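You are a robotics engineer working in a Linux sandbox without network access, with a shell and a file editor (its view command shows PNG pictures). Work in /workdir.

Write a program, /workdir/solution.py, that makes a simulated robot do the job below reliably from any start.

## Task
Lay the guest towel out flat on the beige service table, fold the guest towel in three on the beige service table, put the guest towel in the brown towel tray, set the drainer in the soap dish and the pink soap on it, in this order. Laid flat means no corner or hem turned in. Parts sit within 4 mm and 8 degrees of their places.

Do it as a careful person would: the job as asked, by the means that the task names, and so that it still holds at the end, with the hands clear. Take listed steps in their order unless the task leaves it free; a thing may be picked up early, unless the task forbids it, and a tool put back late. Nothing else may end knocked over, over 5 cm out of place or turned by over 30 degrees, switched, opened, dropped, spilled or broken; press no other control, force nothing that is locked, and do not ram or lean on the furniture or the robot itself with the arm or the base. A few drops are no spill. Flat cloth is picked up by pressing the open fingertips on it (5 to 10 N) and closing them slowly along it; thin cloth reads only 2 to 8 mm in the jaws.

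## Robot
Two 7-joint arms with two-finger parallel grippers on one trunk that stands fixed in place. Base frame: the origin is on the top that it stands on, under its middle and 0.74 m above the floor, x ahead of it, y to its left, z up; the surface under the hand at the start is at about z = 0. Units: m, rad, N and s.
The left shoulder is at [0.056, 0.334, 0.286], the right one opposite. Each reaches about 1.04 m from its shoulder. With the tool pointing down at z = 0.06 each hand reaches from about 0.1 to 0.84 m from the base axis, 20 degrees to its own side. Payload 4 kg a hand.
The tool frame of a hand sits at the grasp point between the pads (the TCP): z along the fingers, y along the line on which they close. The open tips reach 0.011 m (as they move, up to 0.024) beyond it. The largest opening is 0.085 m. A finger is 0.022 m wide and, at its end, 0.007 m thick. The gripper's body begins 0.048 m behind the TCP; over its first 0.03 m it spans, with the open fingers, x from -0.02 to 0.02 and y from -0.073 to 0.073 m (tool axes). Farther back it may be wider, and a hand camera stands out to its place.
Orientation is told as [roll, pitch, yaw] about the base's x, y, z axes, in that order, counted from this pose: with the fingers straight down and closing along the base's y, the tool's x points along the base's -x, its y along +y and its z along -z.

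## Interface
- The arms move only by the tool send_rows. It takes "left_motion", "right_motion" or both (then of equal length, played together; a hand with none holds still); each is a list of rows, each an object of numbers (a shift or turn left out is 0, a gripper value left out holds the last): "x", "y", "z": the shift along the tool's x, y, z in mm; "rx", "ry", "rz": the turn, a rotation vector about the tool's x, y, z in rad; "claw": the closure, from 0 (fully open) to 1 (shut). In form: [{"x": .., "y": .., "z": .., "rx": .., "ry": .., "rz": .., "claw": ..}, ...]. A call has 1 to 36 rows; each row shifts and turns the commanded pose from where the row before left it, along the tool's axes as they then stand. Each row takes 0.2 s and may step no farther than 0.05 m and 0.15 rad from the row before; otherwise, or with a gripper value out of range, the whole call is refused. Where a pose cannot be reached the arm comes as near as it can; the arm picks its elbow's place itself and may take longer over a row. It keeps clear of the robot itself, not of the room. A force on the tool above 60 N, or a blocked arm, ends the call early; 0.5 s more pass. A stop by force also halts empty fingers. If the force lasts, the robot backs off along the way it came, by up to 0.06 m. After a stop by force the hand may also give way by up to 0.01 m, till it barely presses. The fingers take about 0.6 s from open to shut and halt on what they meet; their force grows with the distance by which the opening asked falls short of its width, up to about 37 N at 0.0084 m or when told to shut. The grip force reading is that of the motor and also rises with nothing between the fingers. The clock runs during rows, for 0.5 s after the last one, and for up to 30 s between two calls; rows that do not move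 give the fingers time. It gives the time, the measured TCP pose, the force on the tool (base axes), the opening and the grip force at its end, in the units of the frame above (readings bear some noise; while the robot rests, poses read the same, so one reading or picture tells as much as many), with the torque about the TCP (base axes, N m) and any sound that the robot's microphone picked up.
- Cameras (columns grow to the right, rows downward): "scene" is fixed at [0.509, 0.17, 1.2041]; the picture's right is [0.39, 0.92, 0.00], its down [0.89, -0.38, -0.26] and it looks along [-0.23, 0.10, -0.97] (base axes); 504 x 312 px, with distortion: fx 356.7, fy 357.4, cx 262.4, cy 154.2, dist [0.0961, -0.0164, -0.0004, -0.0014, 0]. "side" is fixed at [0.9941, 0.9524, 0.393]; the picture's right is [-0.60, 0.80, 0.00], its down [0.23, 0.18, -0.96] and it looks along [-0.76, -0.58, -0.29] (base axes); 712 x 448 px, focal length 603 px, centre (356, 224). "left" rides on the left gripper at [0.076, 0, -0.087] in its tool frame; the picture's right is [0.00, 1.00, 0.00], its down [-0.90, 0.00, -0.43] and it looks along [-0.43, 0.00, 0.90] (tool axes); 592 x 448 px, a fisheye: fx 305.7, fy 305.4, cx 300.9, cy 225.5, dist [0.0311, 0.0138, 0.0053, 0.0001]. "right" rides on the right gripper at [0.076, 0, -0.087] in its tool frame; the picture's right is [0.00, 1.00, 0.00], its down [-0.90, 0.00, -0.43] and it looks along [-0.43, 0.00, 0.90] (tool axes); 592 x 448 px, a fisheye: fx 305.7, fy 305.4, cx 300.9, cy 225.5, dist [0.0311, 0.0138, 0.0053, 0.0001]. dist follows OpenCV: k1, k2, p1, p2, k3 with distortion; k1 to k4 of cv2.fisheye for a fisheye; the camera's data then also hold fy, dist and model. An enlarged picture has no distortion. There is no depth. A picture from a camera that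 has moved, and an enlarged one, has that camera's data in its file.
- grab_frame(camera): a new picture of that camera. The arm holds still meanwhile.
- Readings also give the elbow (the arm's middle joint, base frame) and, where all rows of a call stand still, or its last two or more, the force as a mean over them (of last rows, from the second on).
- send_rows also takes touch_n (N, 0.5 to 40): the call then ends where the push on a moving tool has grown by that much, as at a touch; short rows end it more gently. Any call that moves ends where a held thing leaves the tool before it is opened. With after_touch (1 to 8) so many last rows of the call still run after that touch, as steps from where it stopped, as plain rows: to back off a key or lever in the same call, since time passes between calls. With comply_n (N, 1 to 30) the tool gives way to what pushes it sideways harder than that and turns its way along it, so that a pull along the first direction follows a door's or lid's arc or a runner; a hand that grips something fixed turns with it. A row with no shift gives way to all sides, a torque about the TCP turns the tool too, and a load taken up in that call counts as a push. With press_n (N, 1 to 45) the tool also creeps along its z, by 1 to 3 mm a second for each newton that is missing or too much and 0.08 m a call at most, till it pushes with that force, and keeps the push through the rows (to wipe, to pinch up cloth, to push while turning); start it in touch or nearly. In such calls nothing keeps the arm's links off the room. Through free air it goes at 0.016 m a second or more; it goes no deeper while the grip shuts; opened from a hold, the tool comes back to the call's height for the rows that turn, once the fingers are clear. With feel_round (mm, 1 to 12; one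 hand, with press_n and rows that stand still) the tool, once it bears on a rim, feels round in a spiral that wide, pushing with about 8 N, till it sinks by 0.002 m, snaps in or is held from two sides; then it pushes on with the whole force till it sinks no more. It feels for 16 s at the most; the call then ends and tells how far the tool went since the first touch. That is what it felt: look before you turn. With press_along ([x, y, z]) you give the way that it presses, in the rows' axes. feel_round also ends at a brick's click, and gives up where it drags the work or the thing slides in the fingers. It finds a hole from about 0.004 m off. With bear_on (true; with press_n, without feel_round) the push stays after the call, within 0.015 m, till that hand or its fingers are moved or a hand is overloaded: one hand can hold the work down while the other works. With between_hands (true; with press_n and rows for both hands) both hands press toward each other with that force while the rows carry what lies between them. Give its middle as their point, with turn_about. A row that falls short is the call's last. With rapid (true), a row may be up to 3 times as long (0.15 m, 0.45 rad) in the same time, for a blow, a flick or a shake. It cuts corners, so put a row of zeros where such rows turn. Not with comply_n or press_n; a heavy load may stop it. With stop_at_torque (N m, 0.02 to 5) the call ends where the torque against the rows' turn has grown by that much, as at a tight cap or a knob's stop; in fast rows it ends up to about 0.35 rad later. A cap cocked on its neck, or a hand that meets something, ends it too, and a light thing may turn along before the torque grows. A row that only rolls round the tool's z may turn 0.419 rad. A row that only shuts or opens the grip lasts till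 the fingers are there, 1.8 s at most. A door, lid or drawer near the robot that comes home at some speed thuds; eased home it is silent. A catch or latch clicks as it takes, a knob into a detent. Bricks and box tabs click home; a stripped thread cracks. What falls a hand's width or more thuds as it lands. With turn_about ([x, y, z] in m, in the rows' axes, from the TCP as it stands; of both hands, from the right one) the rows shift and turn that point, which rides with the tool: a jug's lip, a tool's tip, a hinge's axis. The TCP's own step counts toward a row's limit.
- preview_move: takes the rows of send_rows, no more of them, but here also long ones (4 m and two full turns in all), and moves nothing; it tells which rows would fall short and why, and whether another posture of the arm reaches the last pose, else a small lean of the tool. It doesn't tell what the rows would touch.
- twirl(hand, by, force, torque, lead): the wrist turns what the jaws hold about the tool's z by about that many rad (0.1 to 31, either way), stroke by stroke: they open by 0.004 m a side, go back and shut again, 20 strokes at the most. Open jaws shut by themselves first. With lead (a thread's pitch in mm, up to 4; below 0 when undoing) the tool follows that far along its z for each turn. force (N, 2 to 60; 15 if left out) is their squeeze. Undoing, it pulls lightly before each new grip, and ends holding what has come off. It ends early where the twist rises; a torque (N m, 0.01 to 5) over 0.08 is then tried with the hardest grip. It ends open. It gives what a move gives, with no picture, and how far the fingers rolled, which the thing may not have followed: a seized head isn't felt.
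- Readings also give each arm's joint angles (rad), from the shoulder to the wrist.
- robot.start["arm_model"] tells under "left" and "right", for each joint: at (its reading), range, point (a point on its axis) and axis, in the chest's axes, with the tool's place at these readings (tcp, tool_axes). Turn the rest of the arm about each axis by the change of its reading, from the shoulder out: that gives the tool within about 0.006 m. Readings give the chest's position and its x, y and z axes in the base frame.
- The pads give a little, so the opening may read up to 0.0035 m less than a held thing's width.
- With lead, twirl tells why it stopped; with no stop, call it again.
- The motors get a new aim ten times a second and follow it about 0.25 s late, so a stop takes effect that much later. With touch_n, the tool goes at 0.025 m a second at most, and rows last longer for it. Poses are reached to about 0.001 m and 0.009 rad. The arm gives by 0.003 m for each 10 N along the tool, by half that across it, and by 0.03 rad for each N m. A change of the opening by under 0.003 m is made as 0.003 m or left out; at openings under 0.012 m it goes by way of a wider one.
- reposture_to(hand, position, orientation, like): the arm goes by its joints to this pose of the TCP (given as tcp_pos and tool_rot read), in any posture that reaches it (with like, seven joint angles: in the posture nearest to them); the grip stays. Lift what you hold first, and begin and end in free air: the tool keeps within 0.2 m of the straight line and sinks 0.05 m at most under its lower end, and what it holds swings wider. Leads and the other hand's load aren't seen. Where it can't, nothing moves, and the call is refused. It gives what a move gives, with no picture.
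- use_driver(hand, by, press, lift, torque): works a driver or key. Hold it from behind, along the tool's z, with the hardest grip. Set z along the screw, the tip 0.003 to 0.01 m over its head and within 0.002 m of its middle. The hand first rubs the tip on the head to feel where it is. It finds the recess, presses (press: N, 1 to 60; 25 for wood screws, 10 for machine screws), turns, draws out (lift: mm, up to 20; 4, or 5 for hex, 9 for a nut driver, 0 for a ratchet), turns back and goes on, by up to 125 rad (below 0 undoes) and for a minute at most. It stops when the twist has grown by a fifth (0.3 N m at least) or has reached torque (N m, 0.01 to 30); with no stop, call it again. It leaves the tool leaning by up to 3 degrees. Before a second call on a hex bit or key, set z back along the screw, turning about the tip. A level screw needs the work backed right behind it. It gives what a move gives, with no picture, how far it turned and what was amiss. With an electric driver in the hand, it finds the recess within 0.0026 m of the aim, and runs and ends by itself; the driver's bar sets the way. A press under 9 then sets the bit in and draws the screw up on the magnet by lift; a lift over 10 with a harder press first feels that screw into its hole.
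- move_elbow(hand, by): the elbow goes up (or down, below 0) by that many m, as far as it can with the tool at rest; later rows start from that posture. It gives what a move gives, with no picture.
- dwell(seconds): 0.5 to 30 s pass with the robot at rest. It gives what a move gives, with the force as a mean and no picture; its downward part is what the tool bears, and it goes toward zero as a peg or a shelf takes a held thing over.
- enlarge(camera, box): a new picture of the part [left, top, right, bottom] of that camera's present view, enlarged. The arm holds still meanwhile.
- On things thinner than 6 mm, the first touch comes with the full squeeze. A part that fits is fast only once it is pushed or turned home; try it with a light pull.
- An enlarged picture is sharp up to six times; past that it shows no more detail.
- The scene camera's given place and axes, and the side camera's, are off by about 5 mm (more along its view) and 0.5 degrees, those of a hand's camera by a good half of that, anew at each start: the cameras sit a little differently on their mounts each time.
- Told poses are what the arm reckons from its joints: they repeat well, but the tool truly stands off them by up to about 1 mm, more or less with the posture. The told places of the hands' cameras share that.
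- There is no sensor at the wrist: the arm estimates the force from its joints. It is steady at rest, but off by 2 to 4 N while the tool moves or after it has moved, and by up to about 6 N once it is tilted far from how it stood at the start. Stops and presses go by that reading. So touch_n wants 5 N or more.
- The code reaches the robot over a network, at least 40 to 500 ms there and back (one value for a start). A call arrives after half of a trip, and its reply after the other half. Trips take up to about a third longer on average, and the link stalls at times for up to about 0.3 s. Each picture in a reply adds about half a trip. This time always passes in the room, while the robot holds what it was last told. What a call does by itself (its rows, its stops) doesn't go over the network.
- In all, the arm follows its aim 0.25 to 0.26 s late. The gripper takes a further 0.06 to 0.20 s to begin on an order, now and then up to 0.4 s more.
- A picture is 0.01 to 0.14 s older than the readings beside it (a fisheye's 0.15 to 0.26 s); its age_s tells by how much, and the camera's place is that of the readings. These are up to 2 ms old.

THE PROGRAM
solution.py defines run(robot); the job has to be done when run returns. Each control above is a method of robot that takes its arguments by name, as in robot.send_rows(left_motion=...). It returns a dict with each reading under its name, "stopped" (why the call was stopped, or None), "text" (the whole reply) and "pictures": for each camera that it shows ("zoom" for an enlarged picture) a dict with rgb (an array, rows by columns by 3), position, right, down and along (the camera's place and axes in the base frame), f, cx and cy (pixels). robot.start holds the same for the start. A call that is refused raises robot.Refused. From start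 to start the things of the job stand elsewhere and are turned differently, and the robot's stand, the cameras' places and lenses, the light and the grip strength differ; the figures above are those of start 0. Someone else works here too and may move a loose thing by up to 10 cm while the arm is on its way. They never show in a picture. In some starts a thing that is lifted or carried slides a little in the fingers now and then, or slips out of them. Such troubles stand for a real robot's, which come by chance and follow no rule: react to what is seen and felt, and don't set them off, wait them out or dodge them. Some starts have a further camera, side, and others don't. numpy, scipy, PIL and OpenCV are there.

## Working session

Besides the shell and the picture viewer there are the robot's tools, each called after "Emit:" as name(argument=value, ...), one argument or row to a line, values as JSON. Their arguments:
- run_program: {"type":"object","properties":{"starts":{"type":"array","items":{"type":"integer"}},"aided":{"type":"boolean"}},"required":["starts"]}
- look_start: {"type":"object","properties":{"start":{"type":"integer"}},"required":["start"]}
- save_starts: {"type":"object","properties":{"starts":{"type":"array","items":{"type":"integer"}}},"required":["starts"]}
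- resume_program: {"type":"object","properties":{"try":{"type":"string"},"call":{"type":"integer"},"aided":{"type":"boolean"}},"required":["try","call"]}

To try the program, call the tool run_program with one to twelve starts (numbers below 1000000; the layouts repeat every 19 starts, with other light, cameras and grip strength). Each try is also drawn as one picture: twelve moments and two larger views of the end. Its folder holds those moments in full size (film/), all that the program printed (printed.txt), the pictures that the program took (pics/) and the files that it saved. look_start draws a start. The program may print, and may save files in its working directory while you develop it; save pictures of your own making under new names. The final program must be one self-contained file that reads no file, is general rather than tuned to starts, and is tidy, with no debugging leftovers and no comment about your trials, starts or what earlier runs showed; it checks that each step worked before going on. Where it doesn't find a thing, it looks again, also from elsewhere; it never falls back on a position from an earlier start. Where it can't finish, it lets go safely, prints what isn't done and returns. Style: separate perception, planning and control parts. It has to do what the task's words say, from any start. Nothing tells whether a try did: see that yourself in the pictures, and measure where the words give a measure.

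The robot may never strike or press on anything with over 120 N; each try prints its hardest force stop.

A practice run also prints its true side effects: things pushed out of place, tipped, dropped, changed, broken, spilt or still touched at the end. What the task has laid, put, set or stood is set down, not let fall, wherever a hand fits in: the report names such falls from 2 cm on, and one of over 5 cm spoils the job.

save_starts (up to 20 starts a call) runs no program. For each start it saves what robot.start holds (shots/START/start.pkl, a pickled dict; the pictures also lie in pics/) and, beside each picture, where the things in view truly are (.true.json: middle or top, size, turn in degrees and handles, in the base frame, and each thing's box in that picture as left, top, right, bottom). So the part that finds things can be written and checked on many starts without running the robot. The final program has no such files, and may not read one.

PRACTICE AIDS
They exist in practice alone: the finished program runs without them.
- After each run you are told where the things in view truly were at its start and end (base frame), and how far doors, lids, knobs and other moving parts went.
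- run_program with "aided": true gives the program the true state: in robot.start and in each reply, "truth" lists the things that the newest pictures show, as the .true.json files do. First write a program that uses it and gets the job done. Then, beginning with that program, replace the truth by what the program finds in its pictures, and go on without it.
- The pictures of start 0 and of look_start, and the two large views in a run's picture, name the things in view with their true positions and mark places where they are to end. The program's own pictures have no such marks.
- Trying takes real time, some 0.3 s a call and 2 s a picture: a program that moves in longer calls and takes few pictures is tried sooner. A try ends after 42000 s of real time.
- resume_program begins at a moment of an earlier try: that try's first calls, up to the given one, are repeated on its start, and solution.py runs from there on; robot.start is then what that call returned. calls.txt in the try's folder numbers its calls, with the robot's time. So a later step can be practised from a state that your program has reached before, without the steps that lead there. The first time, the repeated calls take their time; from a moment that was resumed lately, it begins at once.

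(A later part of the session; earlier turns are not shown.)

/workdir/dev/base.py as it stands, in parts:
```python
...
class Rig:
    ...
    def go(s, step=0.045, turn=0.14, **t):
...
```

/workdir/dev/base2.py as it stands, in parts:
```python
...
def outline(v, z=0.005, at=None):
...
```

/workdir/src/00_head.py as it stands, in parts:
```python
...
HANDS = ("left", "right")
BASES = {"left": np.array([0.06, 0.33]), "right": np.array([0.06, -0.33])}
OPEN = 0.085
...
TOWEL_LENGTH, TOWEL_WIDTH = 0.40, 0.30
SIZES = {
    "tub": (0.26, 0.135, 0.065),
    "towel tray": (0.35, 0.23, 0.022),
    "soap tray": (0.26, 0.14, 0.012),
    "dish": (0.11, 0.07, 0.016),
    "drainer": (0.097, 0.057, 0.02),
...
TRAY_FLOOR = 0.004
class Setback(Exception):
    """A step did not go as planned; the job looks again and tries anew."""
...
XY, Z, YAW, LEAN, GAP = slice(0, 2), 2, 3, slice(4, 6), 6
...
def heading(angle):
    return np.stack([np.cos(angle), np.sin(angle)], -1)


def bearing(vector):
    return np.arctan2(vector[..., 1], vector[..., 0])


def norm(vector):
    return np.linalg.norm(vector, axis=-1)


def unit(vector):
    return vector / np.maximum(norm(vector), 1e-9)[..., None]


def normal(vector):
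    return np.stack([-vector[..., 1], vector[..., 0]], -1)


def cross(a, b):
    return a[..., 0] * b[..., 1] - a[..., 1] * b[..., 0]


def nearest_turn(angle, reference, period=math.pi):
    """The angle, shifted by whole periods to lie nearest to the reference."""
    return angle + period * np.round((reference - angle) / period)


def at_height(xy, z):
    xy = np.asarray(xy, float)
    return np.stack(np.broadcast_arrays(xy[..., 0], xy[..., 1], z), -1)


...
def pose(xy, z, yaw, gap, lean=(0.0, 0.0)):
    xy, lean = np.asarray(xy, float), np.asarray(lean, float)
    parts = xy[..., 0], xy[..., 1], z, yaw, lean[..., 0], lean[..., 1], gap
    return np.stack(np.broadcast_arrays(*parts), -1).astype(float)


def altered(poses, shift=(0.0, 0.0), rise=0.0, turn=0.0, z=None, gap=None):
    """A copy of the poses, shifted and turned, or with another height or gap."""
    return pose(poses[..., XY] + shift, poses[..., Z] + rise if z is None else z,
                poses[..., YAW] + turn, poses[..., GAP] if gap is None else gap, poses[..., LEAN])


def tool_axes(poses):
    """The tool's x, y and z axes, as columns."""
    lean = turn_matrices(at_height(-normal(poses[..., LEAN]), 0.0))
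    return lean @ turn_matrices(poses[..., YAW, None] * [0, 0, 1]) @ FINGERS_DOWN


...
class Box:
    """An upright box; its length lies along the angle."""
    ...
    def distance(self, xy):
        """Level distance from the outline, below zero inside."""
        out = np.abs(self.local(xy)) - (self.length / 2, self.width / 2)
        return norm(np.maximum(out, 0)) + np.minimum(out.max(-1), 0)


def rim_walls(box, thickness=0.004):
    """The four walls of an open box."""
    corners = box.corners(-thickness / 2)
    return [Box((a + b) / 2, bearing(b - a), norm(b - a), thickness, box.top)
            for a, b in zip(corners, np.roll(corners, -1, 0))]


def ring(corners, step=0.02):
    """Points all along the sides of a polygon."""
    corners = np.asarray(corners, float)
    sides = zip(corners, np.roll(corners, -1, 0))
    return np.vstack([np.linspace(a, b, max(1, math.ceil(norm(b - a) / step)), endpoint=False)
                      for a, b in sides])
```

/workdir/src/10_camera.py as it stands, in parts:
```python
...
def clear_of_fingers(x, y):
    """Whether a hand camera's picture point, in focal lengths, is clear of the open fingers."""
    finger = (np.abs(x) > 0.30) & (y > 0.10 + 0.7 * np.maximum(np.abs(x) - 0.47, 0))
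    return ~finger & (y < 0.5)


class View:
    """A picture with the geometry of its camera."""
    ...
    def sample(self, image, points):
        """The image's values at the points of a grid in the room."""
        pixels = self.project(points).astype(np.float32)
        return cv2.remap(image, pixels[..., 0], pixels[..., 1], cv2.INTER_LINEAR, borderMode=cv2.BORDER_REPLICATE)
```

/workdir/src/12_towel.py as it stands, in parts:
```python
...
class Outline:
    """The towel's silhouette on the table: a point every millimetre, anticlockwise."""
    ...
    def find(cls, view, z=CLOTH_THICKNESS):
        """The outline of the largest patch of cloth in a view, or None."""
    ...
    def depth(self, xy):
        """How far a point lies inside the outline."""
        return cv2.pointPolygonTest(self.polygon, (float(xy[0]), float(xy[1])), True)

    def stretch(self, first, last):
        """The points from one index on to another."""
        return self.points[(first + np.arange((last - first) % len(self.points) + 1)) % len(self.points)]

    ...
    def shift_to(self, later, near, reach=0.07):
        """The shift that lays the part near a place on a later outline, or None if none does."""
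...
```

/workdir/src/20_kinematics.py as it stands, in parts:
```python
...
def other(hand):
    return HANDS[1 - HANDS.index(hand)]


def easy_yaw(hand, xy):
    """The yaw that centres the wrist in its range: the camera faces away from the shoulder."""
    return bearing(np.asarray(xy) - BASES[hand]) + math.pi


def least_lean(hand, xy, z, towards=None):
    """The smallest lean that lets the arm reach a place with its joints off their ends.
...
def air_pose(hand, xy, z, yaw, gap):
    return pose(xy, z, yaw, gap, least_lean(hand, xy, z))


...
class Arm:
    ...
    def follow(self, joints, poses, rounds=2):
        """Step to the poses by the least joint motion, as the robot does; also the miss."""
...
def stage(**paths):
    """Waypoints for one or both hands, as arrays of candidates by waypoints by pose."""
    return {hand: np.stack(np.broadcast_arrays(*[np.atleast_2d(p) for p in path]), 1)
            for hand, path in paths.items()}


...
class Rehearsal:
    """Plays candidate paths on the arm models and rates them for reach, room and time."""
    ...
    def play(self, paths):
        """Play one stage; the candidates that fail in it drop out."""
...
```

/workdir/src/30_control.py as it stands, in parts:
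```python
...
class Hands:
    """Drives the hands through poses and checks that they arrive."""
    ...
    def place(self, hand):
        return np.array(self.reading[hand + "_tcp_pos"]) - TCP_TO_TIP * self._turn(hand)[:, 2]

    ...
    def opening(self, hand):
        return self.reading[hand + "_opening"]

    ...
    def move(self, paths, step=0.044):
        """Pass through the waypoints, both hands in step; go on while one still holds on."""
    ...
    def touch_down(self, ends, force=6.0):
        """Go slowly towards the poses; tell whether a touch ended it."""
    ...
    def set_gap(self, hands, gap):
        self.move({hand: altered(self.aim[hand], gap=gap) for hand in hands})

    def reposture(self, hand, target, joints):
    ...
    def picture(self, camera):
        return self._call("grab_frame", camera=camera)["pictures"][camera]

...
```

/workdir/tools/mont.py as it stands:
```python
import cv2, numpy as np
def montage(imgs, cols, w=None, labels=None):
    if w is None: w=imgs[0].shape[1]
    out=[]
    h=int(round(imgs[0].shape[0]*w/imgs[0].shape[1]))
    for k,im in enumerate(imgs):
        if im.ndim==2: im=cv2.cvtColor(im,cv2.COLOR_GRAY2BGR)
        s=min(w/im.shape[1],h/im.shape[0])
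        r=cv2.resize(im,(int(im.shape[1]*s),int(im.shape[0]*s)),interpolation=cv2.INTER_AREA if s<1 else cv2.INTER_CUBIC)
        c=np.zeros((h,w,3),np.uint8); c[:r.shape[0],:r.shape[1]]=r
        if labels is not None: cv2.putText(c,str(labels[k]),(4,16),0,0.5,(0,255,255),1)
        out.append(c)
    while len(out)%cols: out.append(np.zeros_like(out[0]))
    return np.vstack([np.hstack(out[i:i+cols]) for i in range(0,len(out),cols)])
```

```bash
cd /workdir; cat > src/22_table.py <<'E'


# ======================================================================================
# Planning: where the towel can lie, and where to take hold of it
# ======================================================================================

class Table:
    """The free part of the table top, between the robot and the things that stand on it."""
    CELL = 0.005

    def __init__(self, boxes):
        posts = [*BASES.values(), np.zeros(2)]
        corners = np.vstack([box.corners() for box in boxes] + posts)
        self.origin = corners.min(0) - 0.08
        counts = ((corners.max(0) + 0.08 - self.origin) / self.CELL).astype(int)
        self.cells = self.origin + self.CELL * np.moveaxis(np.indices(counts), 0, -1)
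        hull = ConvexHull(corners).equations
        self.rooms = np.min([0.025 - (self.cells @ hull[:, :2].T + hull[:, 2]).max(-1)]
                            + [box.distance(self.cells) for box in boxes]
                            + [norm(self.cells - post) - 0.05 for post in posts], 0)

    def room(self, xy):
        """The distance to the nearest thing or to the end of the known top."""
        index = np.rint((xy - self.origin) / self.CELL).astype(int)
        return self.rooms[np.clip(index[..., 0], 0, self.rooms.shape[0] - 1),
                          np.clip(index[..., 1], 0, self.rooms.shape[1] - 1)]

    def places(self, shape, count, wanted=0.03):
        """A spread of the roomiest origins and angles for a shape, with a cost for crowding."""
        origins = self.cells[::2, ::2][self.rooms[::2, ::2] > 0]
        points, found = ring(shape, 0.04), []
        for angle in np.arange(48) * math.pi / 24:
            rooms = self.room(origins[:, None] + turned(points, angle)).min(1)
            for rank in range(4):
                best = rooms.argmax()
                found.append((*origins[best], angle, rooms[best], rank))
                rooms[norm(origins - origins[best]) < 0.04] = -1.0
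        found = np.array(found)
        crowding = np.maximum(1 - found[:, 3] / wanted, 0) ** 2
        order = np.argsort(crowding + 0.05 * found[:, 4] + 0.2 * (np.arange(len(found)) // 4 % 2))[:count]
        return found[order, :2], found[order, 2], crowding[order]


@dataclass(frozen=True)
class Grip:
    """A pinch on the cloth: its middle, the way from it into the cloth, and its width."""
    spot: np.ndarray
    inward: float
    gap: float
    above: float = 0.025


@dataclass(frozen=True)
class Hold:
    """A way to hold the towel up: the grips, how far the cloth hangs and where it then lies.

    The shape is counted from the middle of the grips, with x along the way the hands drag it.
    """
    name: str
    grips: tuple
    hang: float
    shape: tuple
    neat: bool = False


DRAG = 0.04
CORNER_GAP, CORNER_DEPTH, CORNER_INSET = 0.05, 0.02, 0.02
GATHERED = CORNER_DEPTH + CORNER_GAP / 2
DIAGONAL = math.hypot(TOWEL_LENGTH, TOWEL_WIDTH)


def trail(hang, front, back, ahead=0.02):
    """The ground that cloth of these half-widths sweeps as it is dragged out."""
    return (ahead, front), (-hang - DRAG, back), (-hang - DRAG, -back), (ahead, -front)


def edge_grips(first, second):
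    """Grips near two corners that follow each other anticlockwise, closing across their edge."""
    along = unit(second - first)
    return tuple(Grip(corner + side * CORNER_INSET * along + CORNER_DEPTH * normal(along),
                      bearing(normal(along)), CORNER_GAP) for corner, side in ((first, 1), (second, -1)))


def edge_holds(outline):
    """Holds by two corners of one edge, the likeliest first."""
    tips, rated = [tip for tip in outline.tips() if tip.angle < math.radians(125)], []
    for first, second in itertools.permutations(tips, 2):
        along, length = unit(second.place - first.place), norm(second.place - first.place)
        bow = cross(along, outline.stretch(first.index, second.index) - first.place)
        for side, hang in ((TOWEL_WIDTH, TOWEL_LENGTH), (TOWEL_LENGTH, TOWEL_WIDTH)):
            flaws = [(length - side) / (0.02 if length > side else 0.04), bow.min() / 0.02, bow.max() / 0.04,
                     (first.angle - math.pi / 2) / 1.0, (second.angle - math.pi / 2) / 1.0]
            doubt = np.square(flaws).sum() + 0.3 * (side > hang)
            if doubt < 1.5:
                rated.append((doubt, Hold("edge", edge_grips(first.place, second.place), hang - GATHERED,
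                                          trail(hang - GATHERED, side / 2, side / 2, GATHERED), neat=True)))
    return [hold for _, hold in sorted(rated, key=lambda pair: pair[0])]


def diagonal_holds(outline):
    """Holds by two tips that lie about a diagonal apart, closing across the line between them."""
    pairs = sorted(itertools.combinations(outline.tips(), 2), key=lambda p: -norm(p[0].place - p[1].place))
    holds, hang = [], TOWEL_LENGTH * TOWEL_WIDTH / DIAGONAL
    for pair in pairs[:2]:
        line = pair[1].place - pair[0].place
        if norm(line) > 0.85 * DIAGONAL:
            grips = tuple(Grip(tip.place + 0.028 * tip.inward, bearing(normal(line)), 0.06) for tip in pair)
            holds.append(Hold("diagonal", grips, hang, trail(hang, norm(line) / 2, 0.1)))
    return holds


def tip_holds(outline, away_from):
    """Holds by one tip; the farther from where the towel last hung, the likelier a corner."""
    tips = sorted(outline.tips(), key=lambda tip: 0.05 * abs(tip.angle - math.pi / 2) - norm(tip.place - away_from))
    hang = DIAGONAL - 0.035
    return [Hold("tip", (Grip(tip.place + 0.022 * tip.inward, bearing(tip.inward), 0.05),), hang,
                 trail(hang, 0.05, 0.08)) for tip in tips]


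def bunch_holds(outline, middle, angle):
    """Holds by a wide pinch into the heap, along a line and nearer to its ends if that can be."""
    spots = [middle + offset * heading(angle) for offset in (0.05, -0.05, 0.025, -0.025, 0.0)]
    return [Hold("bunch", (Grip(spot, angle, 0.07, above=0.05),), TOWEL_LENGTH, trail(TOWEL_LENGTH, 0.06, 0.09))
            for spot in spots if outline.depth(spot) > 0.015]
E
cat > src/24_planner.py <<'E'


# ======================================================================================
# Planning: hand paths
# ======================================================================================

HOVER = 0.10
LAY_HEIGHT, LAY_TILT = 0.012, 0.0
FOLD_ARCH, FOLD_HEIGHT, FOLD_TILT = 0.06, 0.018, 0.0


def rest_pose(hand):
    out = heading(0.3 if hand == "left" else -0.3)
    return pose(BASES[hand] + 0.37 * out, 0.30, bearing(out) + math.pi, OPEN, 0.3 * out)


def variants(*counts):
    return np.indices(counts).reshape(len(counts), -1)


def low_pose(hand, xy, z, yaw, gap, tilt=0.0):
    """A pose near the table; to reach it the hand leans only so that both tips stay level."""
    return pose(xy, z, yaw, gap, least_lean(hand, xy, z, heading(yaw)) + tilt)


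def grip_pose(hand, spot, closing, gap, flipped):
    """The pose for a grip, with the hand turned one way round or the other."""
    yaw = nearest_turn(closing - math.pi / 2, easy_yaw(hand, spot) - math.pi / 2) + math.pi * flipped
    return low_pose(hand, spot, 0.005, yaw, gap)


class Planner:
    """Makes candidate paths and picks the best. A plan maps its stages to each hand's waypoints."""

    def __init__(self, hands, things):
        self.hands, self.things = hands, things
        self.arms = {hand: Arm(hands.robot.start, hand) for hand in HANDS}
        self.rest_joints = {hand: self.arms[hand].follow(np.array([[-0.3, -0.08, 0, 1.9, 0, 1.0, 0]]),
                                                         rest_pose(hand)[None], 12)[0][0] for hand in HANDS}

    def table(self):
        return Table([self.things[name] for name in ("tub", "towel tray", "soap tray")])

    def _solids(self):
        boxes = [wall for name in ("tub", "towel tray") if name in self.things for wall in rim_walls(self.things[name])]
        if "soap tray" in self.things:
            boxes.append(replace(self.things["soap tray"], top=TRAY_FLOOR + SIZES["soap"][2]))
        return boxes

    def _rate(self, stages, count, from_rest=False, solids=None):
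        """Each candidate's cost; infinite where it can't be played."""
        joints = self.rest_joints if from_rest else {hand: self.hands.joints(hand) for hand in HANDS}
        poses = {hand: rest_pose(hand) for hand in HANDS} if from_rest else self.hands.aim
        rehearsal = Rehearsal(self.arms, joints, poses, self._solids() if solids is None else solids, count)
        for paths in stages.values():
            rehearsal.play(paths)
        costs = np.full(count, np.inf)
        costs[rehearsal.alive] = rehearsal.costs()
        return costs

    def _choose(self, options, solids=None):
        """The cheapest plan among batches of candidates with their extra costs, or None."""
        best, least = None, np.inf
        for stages, extra in options:
            costs = self._rate(stages, len(extra), solids=solids) + extra
            i = costs.argmin()
            if costs[i] < least:
                least = costs[i]
                best = {name: {hand: path[i % len(path)] for hand, path in paths.items()}
                        for name, paths in stages.items()}
        return best

    def _approach(self, targets):
        """Rise, then go to the targets; a hand without one goes to rest."""
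        return stage(**{hand: [altered(now, z=max(now[Z], HOVER)), targets.get(hand, rest_pose(hand))]
                        for hand, now in self.hands.aim.items()})

    def look(self, points, hands=HANDS):
        """A pose from which one hand's camera sees as many of the points as it can."""
        middle = (points.min(0) + points.max(0)) / 2
        turn, tilt, height = variants(11, 4, 6)
        options = []
        for hand in hands:
            yaw = easy_yaw(hand, middle) + 0.35 * (turn - 5)
            axes = tool_axes(pose(middle, 0.0, yaw, OPEN, 0.2 * tilt[:, None] * unit(middle - BASES[hand])))
            sight = axes @ (CAMERA_AXES.T @ [0.0, -0.27, 1.0])
            camera = at_height(middle, 0.0) + sight * ((0.30 + 0.07 * height) / sight[:, Z])[:, None]
            tip = camera - axes @ CAMERA_PLACE
            local = (at_height(points, 0.0) - camera[:, None]) @ axes @ CAMERA_AXES.T
            flat = unit(local[..., :2]) * np.arctan2(norm(local[..., :2]), local[..., 2])[..., None]
            seen = clear_of_fingers(flat[..., 0], flat[..., 1] + 0.02) & (flat[..., 1] > -0.68) & (norm(flat) < 0.88)
            extra = 15 * (1 - seen.mean(1)) + 0.08 * height + 2 * norm(unit(sight)[:, XY]) ** 2
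            poses = pose(tip[:, XY], tip[:, Z], yaw, OPEN, 0.2 * tilt[:, None] * unit(middle - BASES[hand]))
            keep = np.argsort(extra)[:120]
            options.append(({"approach": self._approach({hand: poses[keep]}), "camera": stage(**{hand: [poses[keep]]})},
                            extra[keep]))
        return self._choose(options)

    def _handling(self, pinches, carries, above):
        """The stages that pinch cloth, carry it along the waypoints and let it go."""
        releases = {}
        for hand, path in carries.items():
            end = altered(path[-1], gap=np.where(norm(path[-1][:, LEAN]) > 10, 0.02, CORNER_GAP))
            releases[hand] = [end, altered(end, z=HOVER)]
        return {
            "approach": self._approach({h: altered(p, z=HOVER + above - 0.025, gap=OPEN) for h, p in pinches.items()}),
            "descend": stage(**{h: [altered(p, z=above + 0.04), altered(p, z=above)] for h, p in pinches.items()}),
            "touch": stage(**{h: [p] for h, p in pinches.items()}),
            "carry": stage(**carries),
            "release": stage(**releases),
        }

    def places_for(self, hold):
        origins, angles, costs = self.table().places(hold.shape, 48)
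        if hold.name == "edge":
            length = hold.hang + GATHERED
            centres = origins + (GATHERED - length / 2) * heading(angles)
            costs = costs + self._folding_costs(centres, angles + (length < TOWEL_LENGTH - 0.01) * math.pi / 2)
        keep = np.argsort(costs)[:32]
        return origins[keep], angles[keep], np.minimum(costs[keep], 10.0)

    def lay(self, hold, places, floor=0.0):
        """Lift the towel by the hold till it hangs free, and drag it out at one of the places."""
        spots = np.array([grip.spot for grip in hold.grips])
        middle = spots.mean(0)
        place, other_way, *flips = variants(len(places[0]), 2, *[2] * len(spots))
        ends, drags, costs = (part[place] for part in places)
        turn = nearest_turn(drags - hold.grips[0].inward, 0.0)
        turn = turn - other_way * math.pi * np.where(turn < 0, -1, 1)
        upside_down = np.cos(hold.grips[0].inward + turn - drags) > 0
        way, top = heading(drags), hold.hang + hold.grips[0].above + 0.03
        starts, options = ends - (hold.hang + DRAG) * way, []
        for hands in itertools.permutations(HANDS, len(spots)):
            pinches, carries = {}, {}
            for hand, grip, flipped in zip(hands, hold.grips, flips):
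                pinch = pinches[hand] = grip_pose(hand, grip.spot, grip.inward, grip.gap, flipped)
                path = carries[hand] = [altered(pinch, z=0.09, gap=0.0)]
                for share in np.linspace(0, 1, 5):
                    xy = middle + share * (starts - middle) + turned(grip.spot - middle, share * turn)
                    path.append(air_pose(hand, xy, top, pinch[:, YAW] + share * turn, 0.0))
                yaw, end = pinch[:, YAW] + turn, ends + turned(grip.spot - middle, turn)
                for left in (hold.hang, hold.hang / 2):
                    path.append(air_pose(hand, end - (left + DRAG) * way, floor + left + 0.02, yaw, 0.0))
                path.append(low_pose(hand, end - DRAG * way, floor + 0.03, yaw, 0.0))
                path.append(low_pose(hand, end, floor + LAY_HEIGHT, yaw, 0.0, -LAY_TILT * way))
            options.append((self._handling(pinches, carries, hold.grips[0].above), costs + hold.neat * upside_down))
        return self._choose(options)

    def _folds(self, spots, inward, travel):
        """For a batch of edges, the ways to carry both corners over; four variants an edge."""
        edge, *flips = variants(len(inward), 2, 2)
        way = heading(inward[edge])
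        for hands in itertools.permutations(HANDS):
            pinches, carries = {}, {}
            for hand, spot, flipped in zip(hands, spots, flips):
                pinch = pinches[hand] = grip_pose(hand, spot[edge], inward[edge], CORNER_GAP, flipped)
                carries[hand] = [low_pose(hand, spot[edge] + way * travel * (1 - math.cos(math.pi * share)) / 2,
                                          FOLD_HEIGHT * share + FOLD_ARCH * math.sin(math.pi * share), pinch[:, YAW],
                                          0.0, -FOLD_TILT * share * way) for share in (0.15, 0.3, 0.5, 0.7, 0.85, 1.0)]
            yield self._handling(pinches, carries, 0.025), np.zeros(len(edge))

    def fold(self, grips, travel):
        return self._choose(self._folds([grip.spot[None] for grip in grips], np.array([grips[0].inward]), travel))

    def _folding_costs(self, centres, angles):
        """How awkward it is to fold both ends of a towel that lies flat at these places."""
        centres, inward = np.vstack([centres, centres]), np.r_[angles, angles + math.pi]
        spots = [centres + turned(np.array([CORNER_DEPTH - TOWEL_LENGTH / 2, side * (TOWEL_WIDTH / 2 - CORNER_INSET)]), inward)
                 for side in (1, -1)]
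        costs = []
        for stages, extra in self._folds(spots, inward, 2 * (TOWEL_LENGTH / 3 - GATHERED)):
            stages["approach"] = {hand: path[:, 1:] for hand, path in stages["approach"].items()}
            costs.append(self._rate(stages, len(extra), from_rest=True))
        return np.min(costs, 0).reshape(2, -1, 4).min(-1).mean(0)
E
python3 - <<'E'
def sub(f,a,b):
    s=open(f).read(); assert a in s,(f,a); open(f,'w').write(s.replace(a,b))
sub('/workdir/src/00_head.py','def cross(a, b):','''def turned(vector, angle):
    angle = np.asarray(angle)[..., None]
    return np.cos(angle) * vector + np.sin(angle) * normal(vector)


def cross(a, b):''')
E
cat > dev/off.py <<'E'
import glob,json,sys,time,pickle
src=''.join(open(f).read() for f in sorted(glob.glob('/workdir/src/*.py'))); exec(compile(src,'sol','exec'))
np.set_printoptions(precision=3,suppress=True,linewidth=170)
def load(f):
    p=json.load(open(f[:-4]+'.json')); p['rgb']=cv2.imread(f)[:,:,::-1]; return View(p)
def boxes_from(T):
    out={}
    for t in T:
        n=t['name']
        if n=='laundry tub': out['tub']=Box(np.array(t['centre'][:2]),math.radians(t['yaw']-90),0.26,0.135,0.065)
        if n=='towel tray': out['towel tray']=Box(np.array(t['top'][:2]),math.radians(t['yaw']-90),0.35,0.23,0.022)
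        if n=='soap tray': out['soap tray']=Box(np.array(t['centre'][:2]),math.radians(t['yaw']),0.26,0.14,0.012)
        for a,b in (('soap dish','dish'),('soap drainer','drainer'),('guest soap','soap')):
            if n==a: out[b]=Box(np.array(t['centre'][:2]),math.radians(t['yaw']),*SIZES[b][:2],t.get('foot_top_z',[0,0.004+SIZES[b][2]])[1])
    return out
def truth(s):
    return boxes_from([t for f in glob.glob(f'/workdir/shots/{s}/pics/*.true.json') for t in json.load(open(f))['things']])
class FakeHands:
    def __init__(s,start):
        s.robot=type('R',(),{'start':start}); s.aim={h:rest_pose(h) for h in HANDS}; s.q={}
    def joints(s,h): return s.q[h]
def planner(s):
    h=FakeHands(pickle.load(open(f'/workdir/shots/{s}/start.pkl','rb'))); p=Planner(h,truth(s)); h.q=dict(p.rest_joints); return p
def outline_of(corners):
    P=ring(corners,0.001)
    if cross(P,np.roll(P,-1,0)).sum()<0: P=P[::-1]
    return Outline(P,np.ones(len(P),bool))
E
cat > dev/t1.py <<'E'
exec(open('/workdir/dev/off.py').read())
for s in range(19):
    p=planner(s); tub=p.things['tub']; t=time.time()
    if s==0: print(p.rest_joints)
    o=outline_of(tub.corners(-0.01)); res=[]
    for hold in bunch_holds(o,tub.centre,tub.angle):
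        pl=p.places_for(hold); plan=p.lay(hold,pl); res.append(None if plan is None else (list(plan['carry'])[0][0],))
    t1=time.time()-t; t=time.time()
    hold=Hold('edge',(),TOWEL_LENGTH-GATHERED,trail(TOWEL_LENGTH-GATHERED,.15,.15,GATHERED),True)
    O,A,C=p.places_for(hold); t2=time.time()-t
    cen=O[0]+(GATHERED-0.2)*heading(A[0]); b=Box(cen,A[0],0.4,0.3); o=outline_of(b.corners()); t=time.time()
    lk=p.look(ring(b.corners(0.03),0.05)); t3=time.time()-t; t=time.time()
    r2=[]
    for hold in edge_holds(o)[:2]:
        plan=p.lay(hold,(O,A,C)); r2.append(plan is not None)
    print(s,res,round(t1,1),'flat',cen,round(math.degrees(A[0])),'room',p.table().room(ring(b.corners())).min().round(3),C[[0,3,10,20]],round(t2,1),'look',{h:v[0] for h,v in lk['camera'].items()},round(t3,1),r2,round(time.time()-t,1))
E
python3 dev/t1.py
```

```text
{'left': array([-0.302, -0.074,  0.003,  1.923, -0.002,  0.993,  0.006]), 'right': array([-0.302, -0.074,  0.002,  1.922, -0.001,  0.993,  0.005])}
0 [('l',), None, ('l',), ('l',), ('l',)] 2.0 flat [0.169 0.23 ] 105 room 0.021 [10. 10. 10. 10.] 1.4 look {'left': array([ 0.127,  0.289,  0.393,  3.45 ,  0.147, -0.135,  0.085])} 0.1 [False, False] 0.7
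1 [('l',), ('r',), ('r',), ('r',), ('r',)] 2.8 flat [ 0.446 -0.13 ] 352 room 0.029 [0.324 0.403 0.614 0.912] 1.3 look {'right': array([ 0.323, -0.201,  0.38 ,  3.269,  0.355,  0.184,  0.085])} 0.1 [True, True] 0.9
2 [('l',), ('r',), ('r',), ('r',), ('l',)] 2.5 flat [ 0.445 -0.116] 0 room 0.028 [ 0.436  0.512  0.831 10.   ] 1.2 look {'right': array([ 0.393, -0.156,  0.457,  3.299,  0.175,  0.097,  0.085])} 0.1 [True, True] 0.9
3 [('l',), ('r',), ('l',), ('r',), ('r',)] 2.9 flat [ 0.334 -0.153] 210 room 0.019 [0.391 0.414 0.552 1.405] 1.3 look {'right': array([ 0.346, -0.166,  0.399,  2.315,  0.   ,  0.   ,  0.085])} 0.1 [True, True] 1.2
4 [('l',), ('r',), ('l',), ('r',), ('l',)] 2.5 flat [ 0.337 -0.097] 22 room 0.026 [ 0.652  1.091 10.    10.   ] 1.3 look {'right': array([ 0.217, -0.198,  0.448,  3.84 ,  0.306,  0.257,  0.085])} 0.1 [True, True] 1.1
5 [('l',), ('l',), ('l',), ('l',), ('l',)] 2.2 flat [0.336 0.121] 307 room 0.016 [0.496 0.521 0.653 1.342] 1.2 look {'left': array([ 0.348,  0.133,  0.399,  3.893,  0.   , -0.   ,  0.085])} 0.1 [True, True] 1.4
6 [('l',), ('r',), ('l',), ('r',), ('r',)] 2.5 flat [ 0.37  -0.072] 345 room 0.023 [0.367 0.419 0.573 0.855] 1.1 look {'right': array([ 0.313, -0.106,  0.389,  4.535,  0.154,  0.128,  0.085])} 0.2 [True, True] 1.0
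7 [('l',), ('r',), ('l',), ('r',), ('r',)] 2.3 flat [ 0.34  -0.151] 15 room 0.03 [0.417 0.523 0.682 1.018] 1.0 look {'right': array([ 0.291, -0.194,  0.457,  3.36 ,  0.169,  0.108,  0.085])} 0.1 [True, True] 1.1
8 [('r',), ('r',), ('r',), ('r',), ('r',)] 2.4 flat [ 0.284 -0.148] 210 room -0.005 [ 1.205 10.    10.    10.   ] 1.0 look {'right': array([ 0.235, -0.188,  0.456,  3.825,  0.155,  0.126,  0.085])} 0.1 [True, True] 1.0
9 [('l',), ('l',), ('l',), ('l',), ('l',)] 2.1 flat [0.378 0.032] 315 room 0.027 [0.294 0.379 0.625 1.127] 1.1 look {'left': array([ 0.331,  0.076,  0.456,  2.389,  0.146, -0.137,  0.085])} 0.1 [True, True] 1.3
10 [('l',), ('r',), ('l',), ('r',), ('r',)] 2.3 flat [ 0.455 -0.1  ] 0 room 0.02 [ 0.471  0.874  1.32  10.   ] 1.0 look {'right': array([ 0.404, -0.141,  0.457,  3.319,  0.173,  0.101,  0.085])} 0.1 [True, True] 0.9
11 [('l',), ('r',), ('l',), ('r',), ('l',)] 2.5 flat [ 0.39  -0.108] 345 room 0.029 [ 0.312  0.363  0.825 10.   ] 1.1 look {'right': array([ 0.331, -0.136,  0.457,  4.084,  0.166,  0.112,  0.085])} 0.1 [True, True] 1.0
12 [('l',), ('r',), ('l',), ('l',), ('r',)] 2.7 flat [ 0.43 -0.09] 345 room 0.017 [ 0.46   0.562  1.01  10.   ] 1.1 look {'right': array([ 0.37 , -0.117,  0.457,  4.067,  0.168,  0.109,  0.085])} 0.1 [True, True] 1.0
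13 [('l',), ('r',), ('l',), ('l',), ('l',)] 2.7 flat [ 0.274 -0.146] 210 room 0.019 [ 0.57   0.751  2.401 10.   ] 1.3 look {'right': array([ 0.226, -0.187,  0.456,  3.851,  0.152,  0.13 ,  0.085])} 0.2 [True, True] 1.1
14 [('l',), ('r',), ('l',), ('r',), ('l',)] 3.0 flat [ 0.4   -0.115] 345 room 0.057 [0.302 0.394 0.421 0.812] 1.1 look {'right': array([ 0.34 , -0.141,  0.457,  4.056,  0.169,  0.107,  0.085])} 0.1 [True, True] 0.9
15 [('l',), ('l',), ('l',), ('r',), ('l',)] 2.9 flat [ 0.327 -0.112] 38 room 0.021 [0.395 0.483 0.661 1.351] 1.2 look {'right': array([ 0.278, -0.152,  0.456,  3.827,  0.155,  0.127,  0.085])} 0.1 [True, True] 1.3
16 [('l',), ('l',), ('l',), ('r',), ('l',)] 2.9 flat [ 0.38  -0.123] 45 room 0.03 [ 0.298  0.363  0.418 10.   ] 1.2 look {'right': array([ 0.392, -0.136,  0.398,  2.315,  0.   ,  0.   ,  0.085])} 0.1 [True, True] 1.2
17 [('l',), ('l',), ('l',), ('r',), ('r',)] 2.8 flat [ 0.293 -0.137] 218 room 0.026 [0.391 0.465 0.681 1.179] 1.2 look {'right': array([ 0.244, -0.177,  0.456,  3.834,  0.154,  0.128,  0.085])} 0.2 [True, True] 1.2
18 [('r',), ('r',), ('r',), ('r',), ('r',)] 2.4 flat [ 0.39  -0.117] 345 room 0.061 [0.331 0.393 0.434 0.576] 1.2 look {'right': array([ 0.33 , -0.144,  0.457,  4.064,  0.168,  0.108,  0.085])} 0.2 [True, True] 1.0
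```

```bash
cd /workdir; cat > src/40_job.py <<'E'


# ======================================================================================
# The job
# ======================================================================================

def lies_flat(outline):
    """Whether the silhouette is the whole rectangle, with every corner and hem in it."""
    box = outline.box
    return (abs(box.length - TOWEL_LENGTH) < 0.02 and abs(box.width - TOWEL_WIDTH) < 0.02
            and outline.area > 0.94 * box.length * box.width
            and all(outline.depth(corner) > -0.014 for corner in box.corners()))


class Job:
    def __init__(self, robot):
        self.hands, self.things = Hands(robot), {}
        self.planner = Planner(self.hands, self.things)
        self.towel_region, self.hung_from, self.history = None, np.zeros(2), []

    def get_ready(self):
        for hand in HANDS[::-1]:
            self.hands.reposture(hand, rest_pose(hand), self.planner.rest_joints[hand])

    def look_at(self, points):
        plan = self.planner.look(points)
        if plan is None:
            raise Setback("found no place to look from")
        self.hands.move(plan["approach"])
        return self.view(*plan["camera"])

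    def view(self, camera):
        return View(self.hands.picture(camera))

    def see_towel(self):
        for attempt in range(4):
            outline = Outline.find(self.look_at(ring(self.towel_region.corners(0.03 + 0.03 * attempt), 0.04)))
            if outline is None:
                outline = Outline.find(self.view("scene"))
            elif outline.whole:
                self.towel_region = outline.box
                return outline
            if outline is not None:
                self.towel_region = outline.box
        raise Setback("the towel is not in sight")

    def handle_cloth(self, outline, grips, make_plan):
        """Look closely at each grip, then pinch, carry and let go. Returns the plan, or None."""
        plan = make_plan(grips)
        if plan is None:
            return None
        self.hands.move(plan["approach"])
        shifted = []
        for hand, grip in zip(plan["touch"], grips):
            shift = outline.shift_to(Outline.find(self.view(hand)), grip.spot)
            if shift is None:
                raise Setback("the towel is not where it was seen")
            shifted.append(replace(grip, spot=grip.spot + shift))
        plan = make_plan(tuple(shifted))
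        if plan is None:
            raise Setback("the towel is out of reach")
        holders = list(plan["touch"])
        self.hands.move({h: np.vstack([plan["approach"][h], plan["descend"].get(h, plan["approach"][h])]) for h in HANDS})
        self.hands.touch_down({hand: altered(poses, z=-0.012) for hand, poses in plan["touch"].items()})
        if any(self.hands.place(hand)[Z] > 0.035 for hand in holders):
            raise Setback("a finger landed on something hard")
        self.hands.pinch(holders)
        self.hands.move({hand: poses[0] for hand, poses in plan["carry"].items()})
        if not all(map(self.hands.holds, holders)):
            raise Setback("a pinch came up empty")
        self.hands.move({hand: poses[1:] for hand, poses in plan["carry"].items()})
        self.hands.move({hand: poses[0] for hand, poses in plan["release"].items()})
        self.hands.move({hand: poses[1:] for hand, poses in plan["release"].items()})
        return plan

    def let_go(self):
        self.hands.set_gap(HANDS, 0.05)
        self.hands.move({h: altered(p, z=max(p[Z], HOVER)) for h, p in self.hands.aim.items()})

    def holds_for(self, towel):
        tub = self.things["tub"]
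        yield from bunch_holds(towel, tub.centre, tub.angle)
        if self.history[-3:] != ["edge"] * 3:
            yield from edge_holds(towel)
        if self.history[-1:] == ["tip"]:
            yield from diagonal_holds(towel)
        yield from tip_holds(towel, self.hung_from)
        yield from bunch_holds(towel, towel.centre, towel.box.angle)

    def spread(self, towel):
        for hold in self.holds_for(towel):
            places = self.planner.places_for(hold)
            plan = self.handle_cloth(towel, hold.grips, lambda grips: self.planner.lay(replace(hold, grips=grips), places))
            if plan is not None:
                ends = np.mean([poses[-2:, XY] for poses in plan["carry"].values()], 0)
                way = unit(ends[1] - ends[0])
                self.towel_region = Box(ends[1] - way * hold.hang / 2, bearing(way), hold.hang + 0.04,
                                        2 * max(width for _, width in hold.shape))
                self.hung_from = ends[1]
                self.history.append(hold.name)
                return
        raise Setback("found no way to take hold of the towel")

    def lay_flat(self):
        for _ in range(8):
            try:
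                towel = self.see_towel()
                if lies_flat(towel):
                    return towel
                self.spread(towel)
            except Setback as setback:
                print("Trying again:", setback)
                self.let_go()
E
cat > dev/dbg.py <<'E'


import os, time, json
np.set_printoptions(precision=3, suppress=True, linewidth=170)
T0 = time.time()
START = int(os.getcwd().split('start')[-1]) if 'start' in os.getcwd() else -1
TRUTH = {}
def note_truth(reply):
    T = reply.get('truth') or []
    for t in (T['things'] if isinstance(T, dict) else T): TRUTH[t['name']] = t
_call0 = Hands._call
CALLS = [0]
def _call(self, name, **kw):
    reply = _call0(self, name, **kw); CALLS[0] += 1; note_truth(reply); return reply
Hands._call = _call
def log(*a):
    with open('log.txt', 'a') as f: print(*a, file=f)
def true_boxes():
    out = {}
    for n, t in TRUTH.items():
        if n=='laundry tub': out['tub']=Box(np.array(t['centre'][:2]),math.radians(t['yaw']-90),0.26,0.135,0.065)
        if n=='towel tray': out['towel tray']=Box(np.array(t['top'][:2]),math.radians(t['yaw']-90),0.35,0.23,0.022)
        if n=='soap tray': out['soap tray']=Box(np.array(t['centre'][:2]),math.radians(t['yaw']),0.26,0.14,0.012)
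        for a,b in (('soap dish','dish'),('soap drainer','drainer'),('guest soap','soap')):
            if n==a: out[b]=Box(np.array(t['centre'][:2]),math.radians(t['yaw']),*SIZES[b][:2],t.get('foot_top_z',[0,0.004+SIZES[b][2]])[1])
    return out
LAST = {}
def top_picture(view, centre, half=0.3, res=0.0015):
    n = int(2*half/res); X, Y = np.meshgrid(centre[0]+half-res*np.arange(n), centre[1]+half-res*np.arange(n), indexing='ij')
    im = view.sample(view.rgb, np.stack([X, Y, 0*X+0.005], -1))[..., ::-1].astype(np.uint8).copy()
    return im, lambda p: (int(round((centre[1]+half-p[1])/res)), int(round((centre[0]+half-p[0])/res)))
_view0, _see0, _handle0, _pinch0 = Job.view, Job.see_towel, Job.handle_cloth, Hands.pinch
def _view(self, camera):
    LAST['view'] = _view0(self, camera); return LAST['view']
def save_top():
    cv2.imwrite(f"top_{LAST['n']:02d}.jpg", LAST['im'])
def _see(self):
    o = _see0(self); t = TRUTH.get('guest towel', {}); C = np.array(t.get('own_corners', np.zeros((4,3))))
    log(f"[{CALLS[0]}] t={self.hands.reading['t']} wall={time.time()-T0:.0f} area {o.area:.4f} box {o.box.length:.3f}x{o.box.width:.3f} gaps", np.array([o.depth(c) for c in o.box.corners()]), 'open', t.get('lies_open'), 'top', t.get('top_z'), 'sides', norm(C-np.roll(C,-1,0)), 'cz', C[:,2])
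    LAST['im'], LAST['px'] = top_picture(LAST['view'], o.box.centre); LAST['n'] = LAST.get('n', -1)+1
    for k, c in enumerate(C):
        if t: cv2.circle(LAST['im'], LAST['px'](c), 3, (0,0,255), -1); cv2.putText(LAST['im'], str(k), LAST['px'](c+[0.005,-0.005,0]), 0, 0.45, (0,0,255), 1)
    cv2.putText(LAST['im'], f"s{START} #{CALLS[0]} {t.get('lies_open','')} {o.box.length:.3f}x{o.box.width:.3f}", (4,16), 0, 0.55, (0,0,0), 2)
    save_top(); return o
def _handle(self, outline, grips, make_plan, *a, **k):
    def made(g):
        plan = make_plan(g)
        if plan is None: log('     no plan', [x.spot for x in g])
        elif g is grips:
            for x in g: cv2.line(LAST['im'], LAST['px'](x.spot-x.gap/2*heading(x.inward)), LAST['px'](x.spot+x.gap/2*heading(x.inward)), (255,0,255), 2)
            save_top()
        else: log('     shift', [x.spot-y.spot for x, y in zip(g, grips)], {h: (p[0,:6], plan['carry'][h][-1,:6]) for h, p in plan['touch'].items()})
        return plan
    try:
        return _handle0(self, outline, grips, made, *a, **k)
    except Setback as e:
        log('     SETBACK', e, {h: self.hands.opening(h) for h in HANDS}); raise
def _pinch(self, hands, *a, **k):
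    z = [round(self.place(h)[Z],4) for h in hands]; t = self.reading['t']; _pinch0(self, hands, *a, **k)
    log(f'     pinch [{CALLS[0]}] touch z', *z, 'dt', round(self.reading['t']-t,1), [(float(self.place(h)[Z].round(4)), self.opening(h), self.reading[h+'_grasp_force']) for h in hands])
Job.view, Job.see_towel, Job.handle_cloth, Hands.pinch = _view, _see, _handle, _pinch
_move0 = Hands.move
def _move(self, paths, *a, **k):
    before = {h: self.aim[h][GAP] for h in paths}; op = {h: self.opening(h) for h in paths}
    if any(before[h] == 0 and np.atleast_2d(paths[h])[-1][GAP] > 0 for h in paths): log(f'     release [{CALLS[0]}]', op)
    return _move0(self, paths, *a, **k)
Hands.move = _move
E
cat > dev/r1.py <<'E'
def run(robot):
    note_truth(robot.start)
    job = Job(robot); job.get_ready(); job.view('scene'); job.things.update(true_boxes())
    job.towel_region = job.things['tub']
    o = job.lay_flat(); print(job.history, o is not None)
E
cat > build.sh <<'E'
#!/bin/bash
cd /workdir; cat src/*.py "$@" > solution.py; python3 -m py_compile solution.py && wc -l solution.py
E
cat > tools/tops.py <<'E'
import sys,glob,os; sys.path.insert(0,os.path.dirname(__file__))
from mont import *
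# tops.py run width first last [starts]
run,w,a,b=sys.argv[1],int(sys.argv[2]),int(sys.argv[3]),int(sys.argv[4])
D=sorted(glob.glob(f'/workdir/runs/{int(run):03d}_*'),key=lambda d:int(d.split('start')[-1]))
if len(sys.argv)>5: D=[d for d in D if d.split('start')[-1] in sys.argv[5:]]
rows=[sorted(glob.glob(d+'/top_*.jpg'))[a:b if b else None] for d in D]
n=max(map(len,rows)); blank=np.zeros((400,400,3),np.uint8)
ims=[cv2.imread(r[i]) if i<len(r) else blank for r in rows for i in range(n)]
cv2.imwrite('/workdir/view/m.jpg',montage(ims,n*max(1,1900//(n*w)),w),[1,88])
E
chmod +x build.sh; ./build.sh dev/dbg.py dev/r1.py
```

```text
1131 solution.py
```

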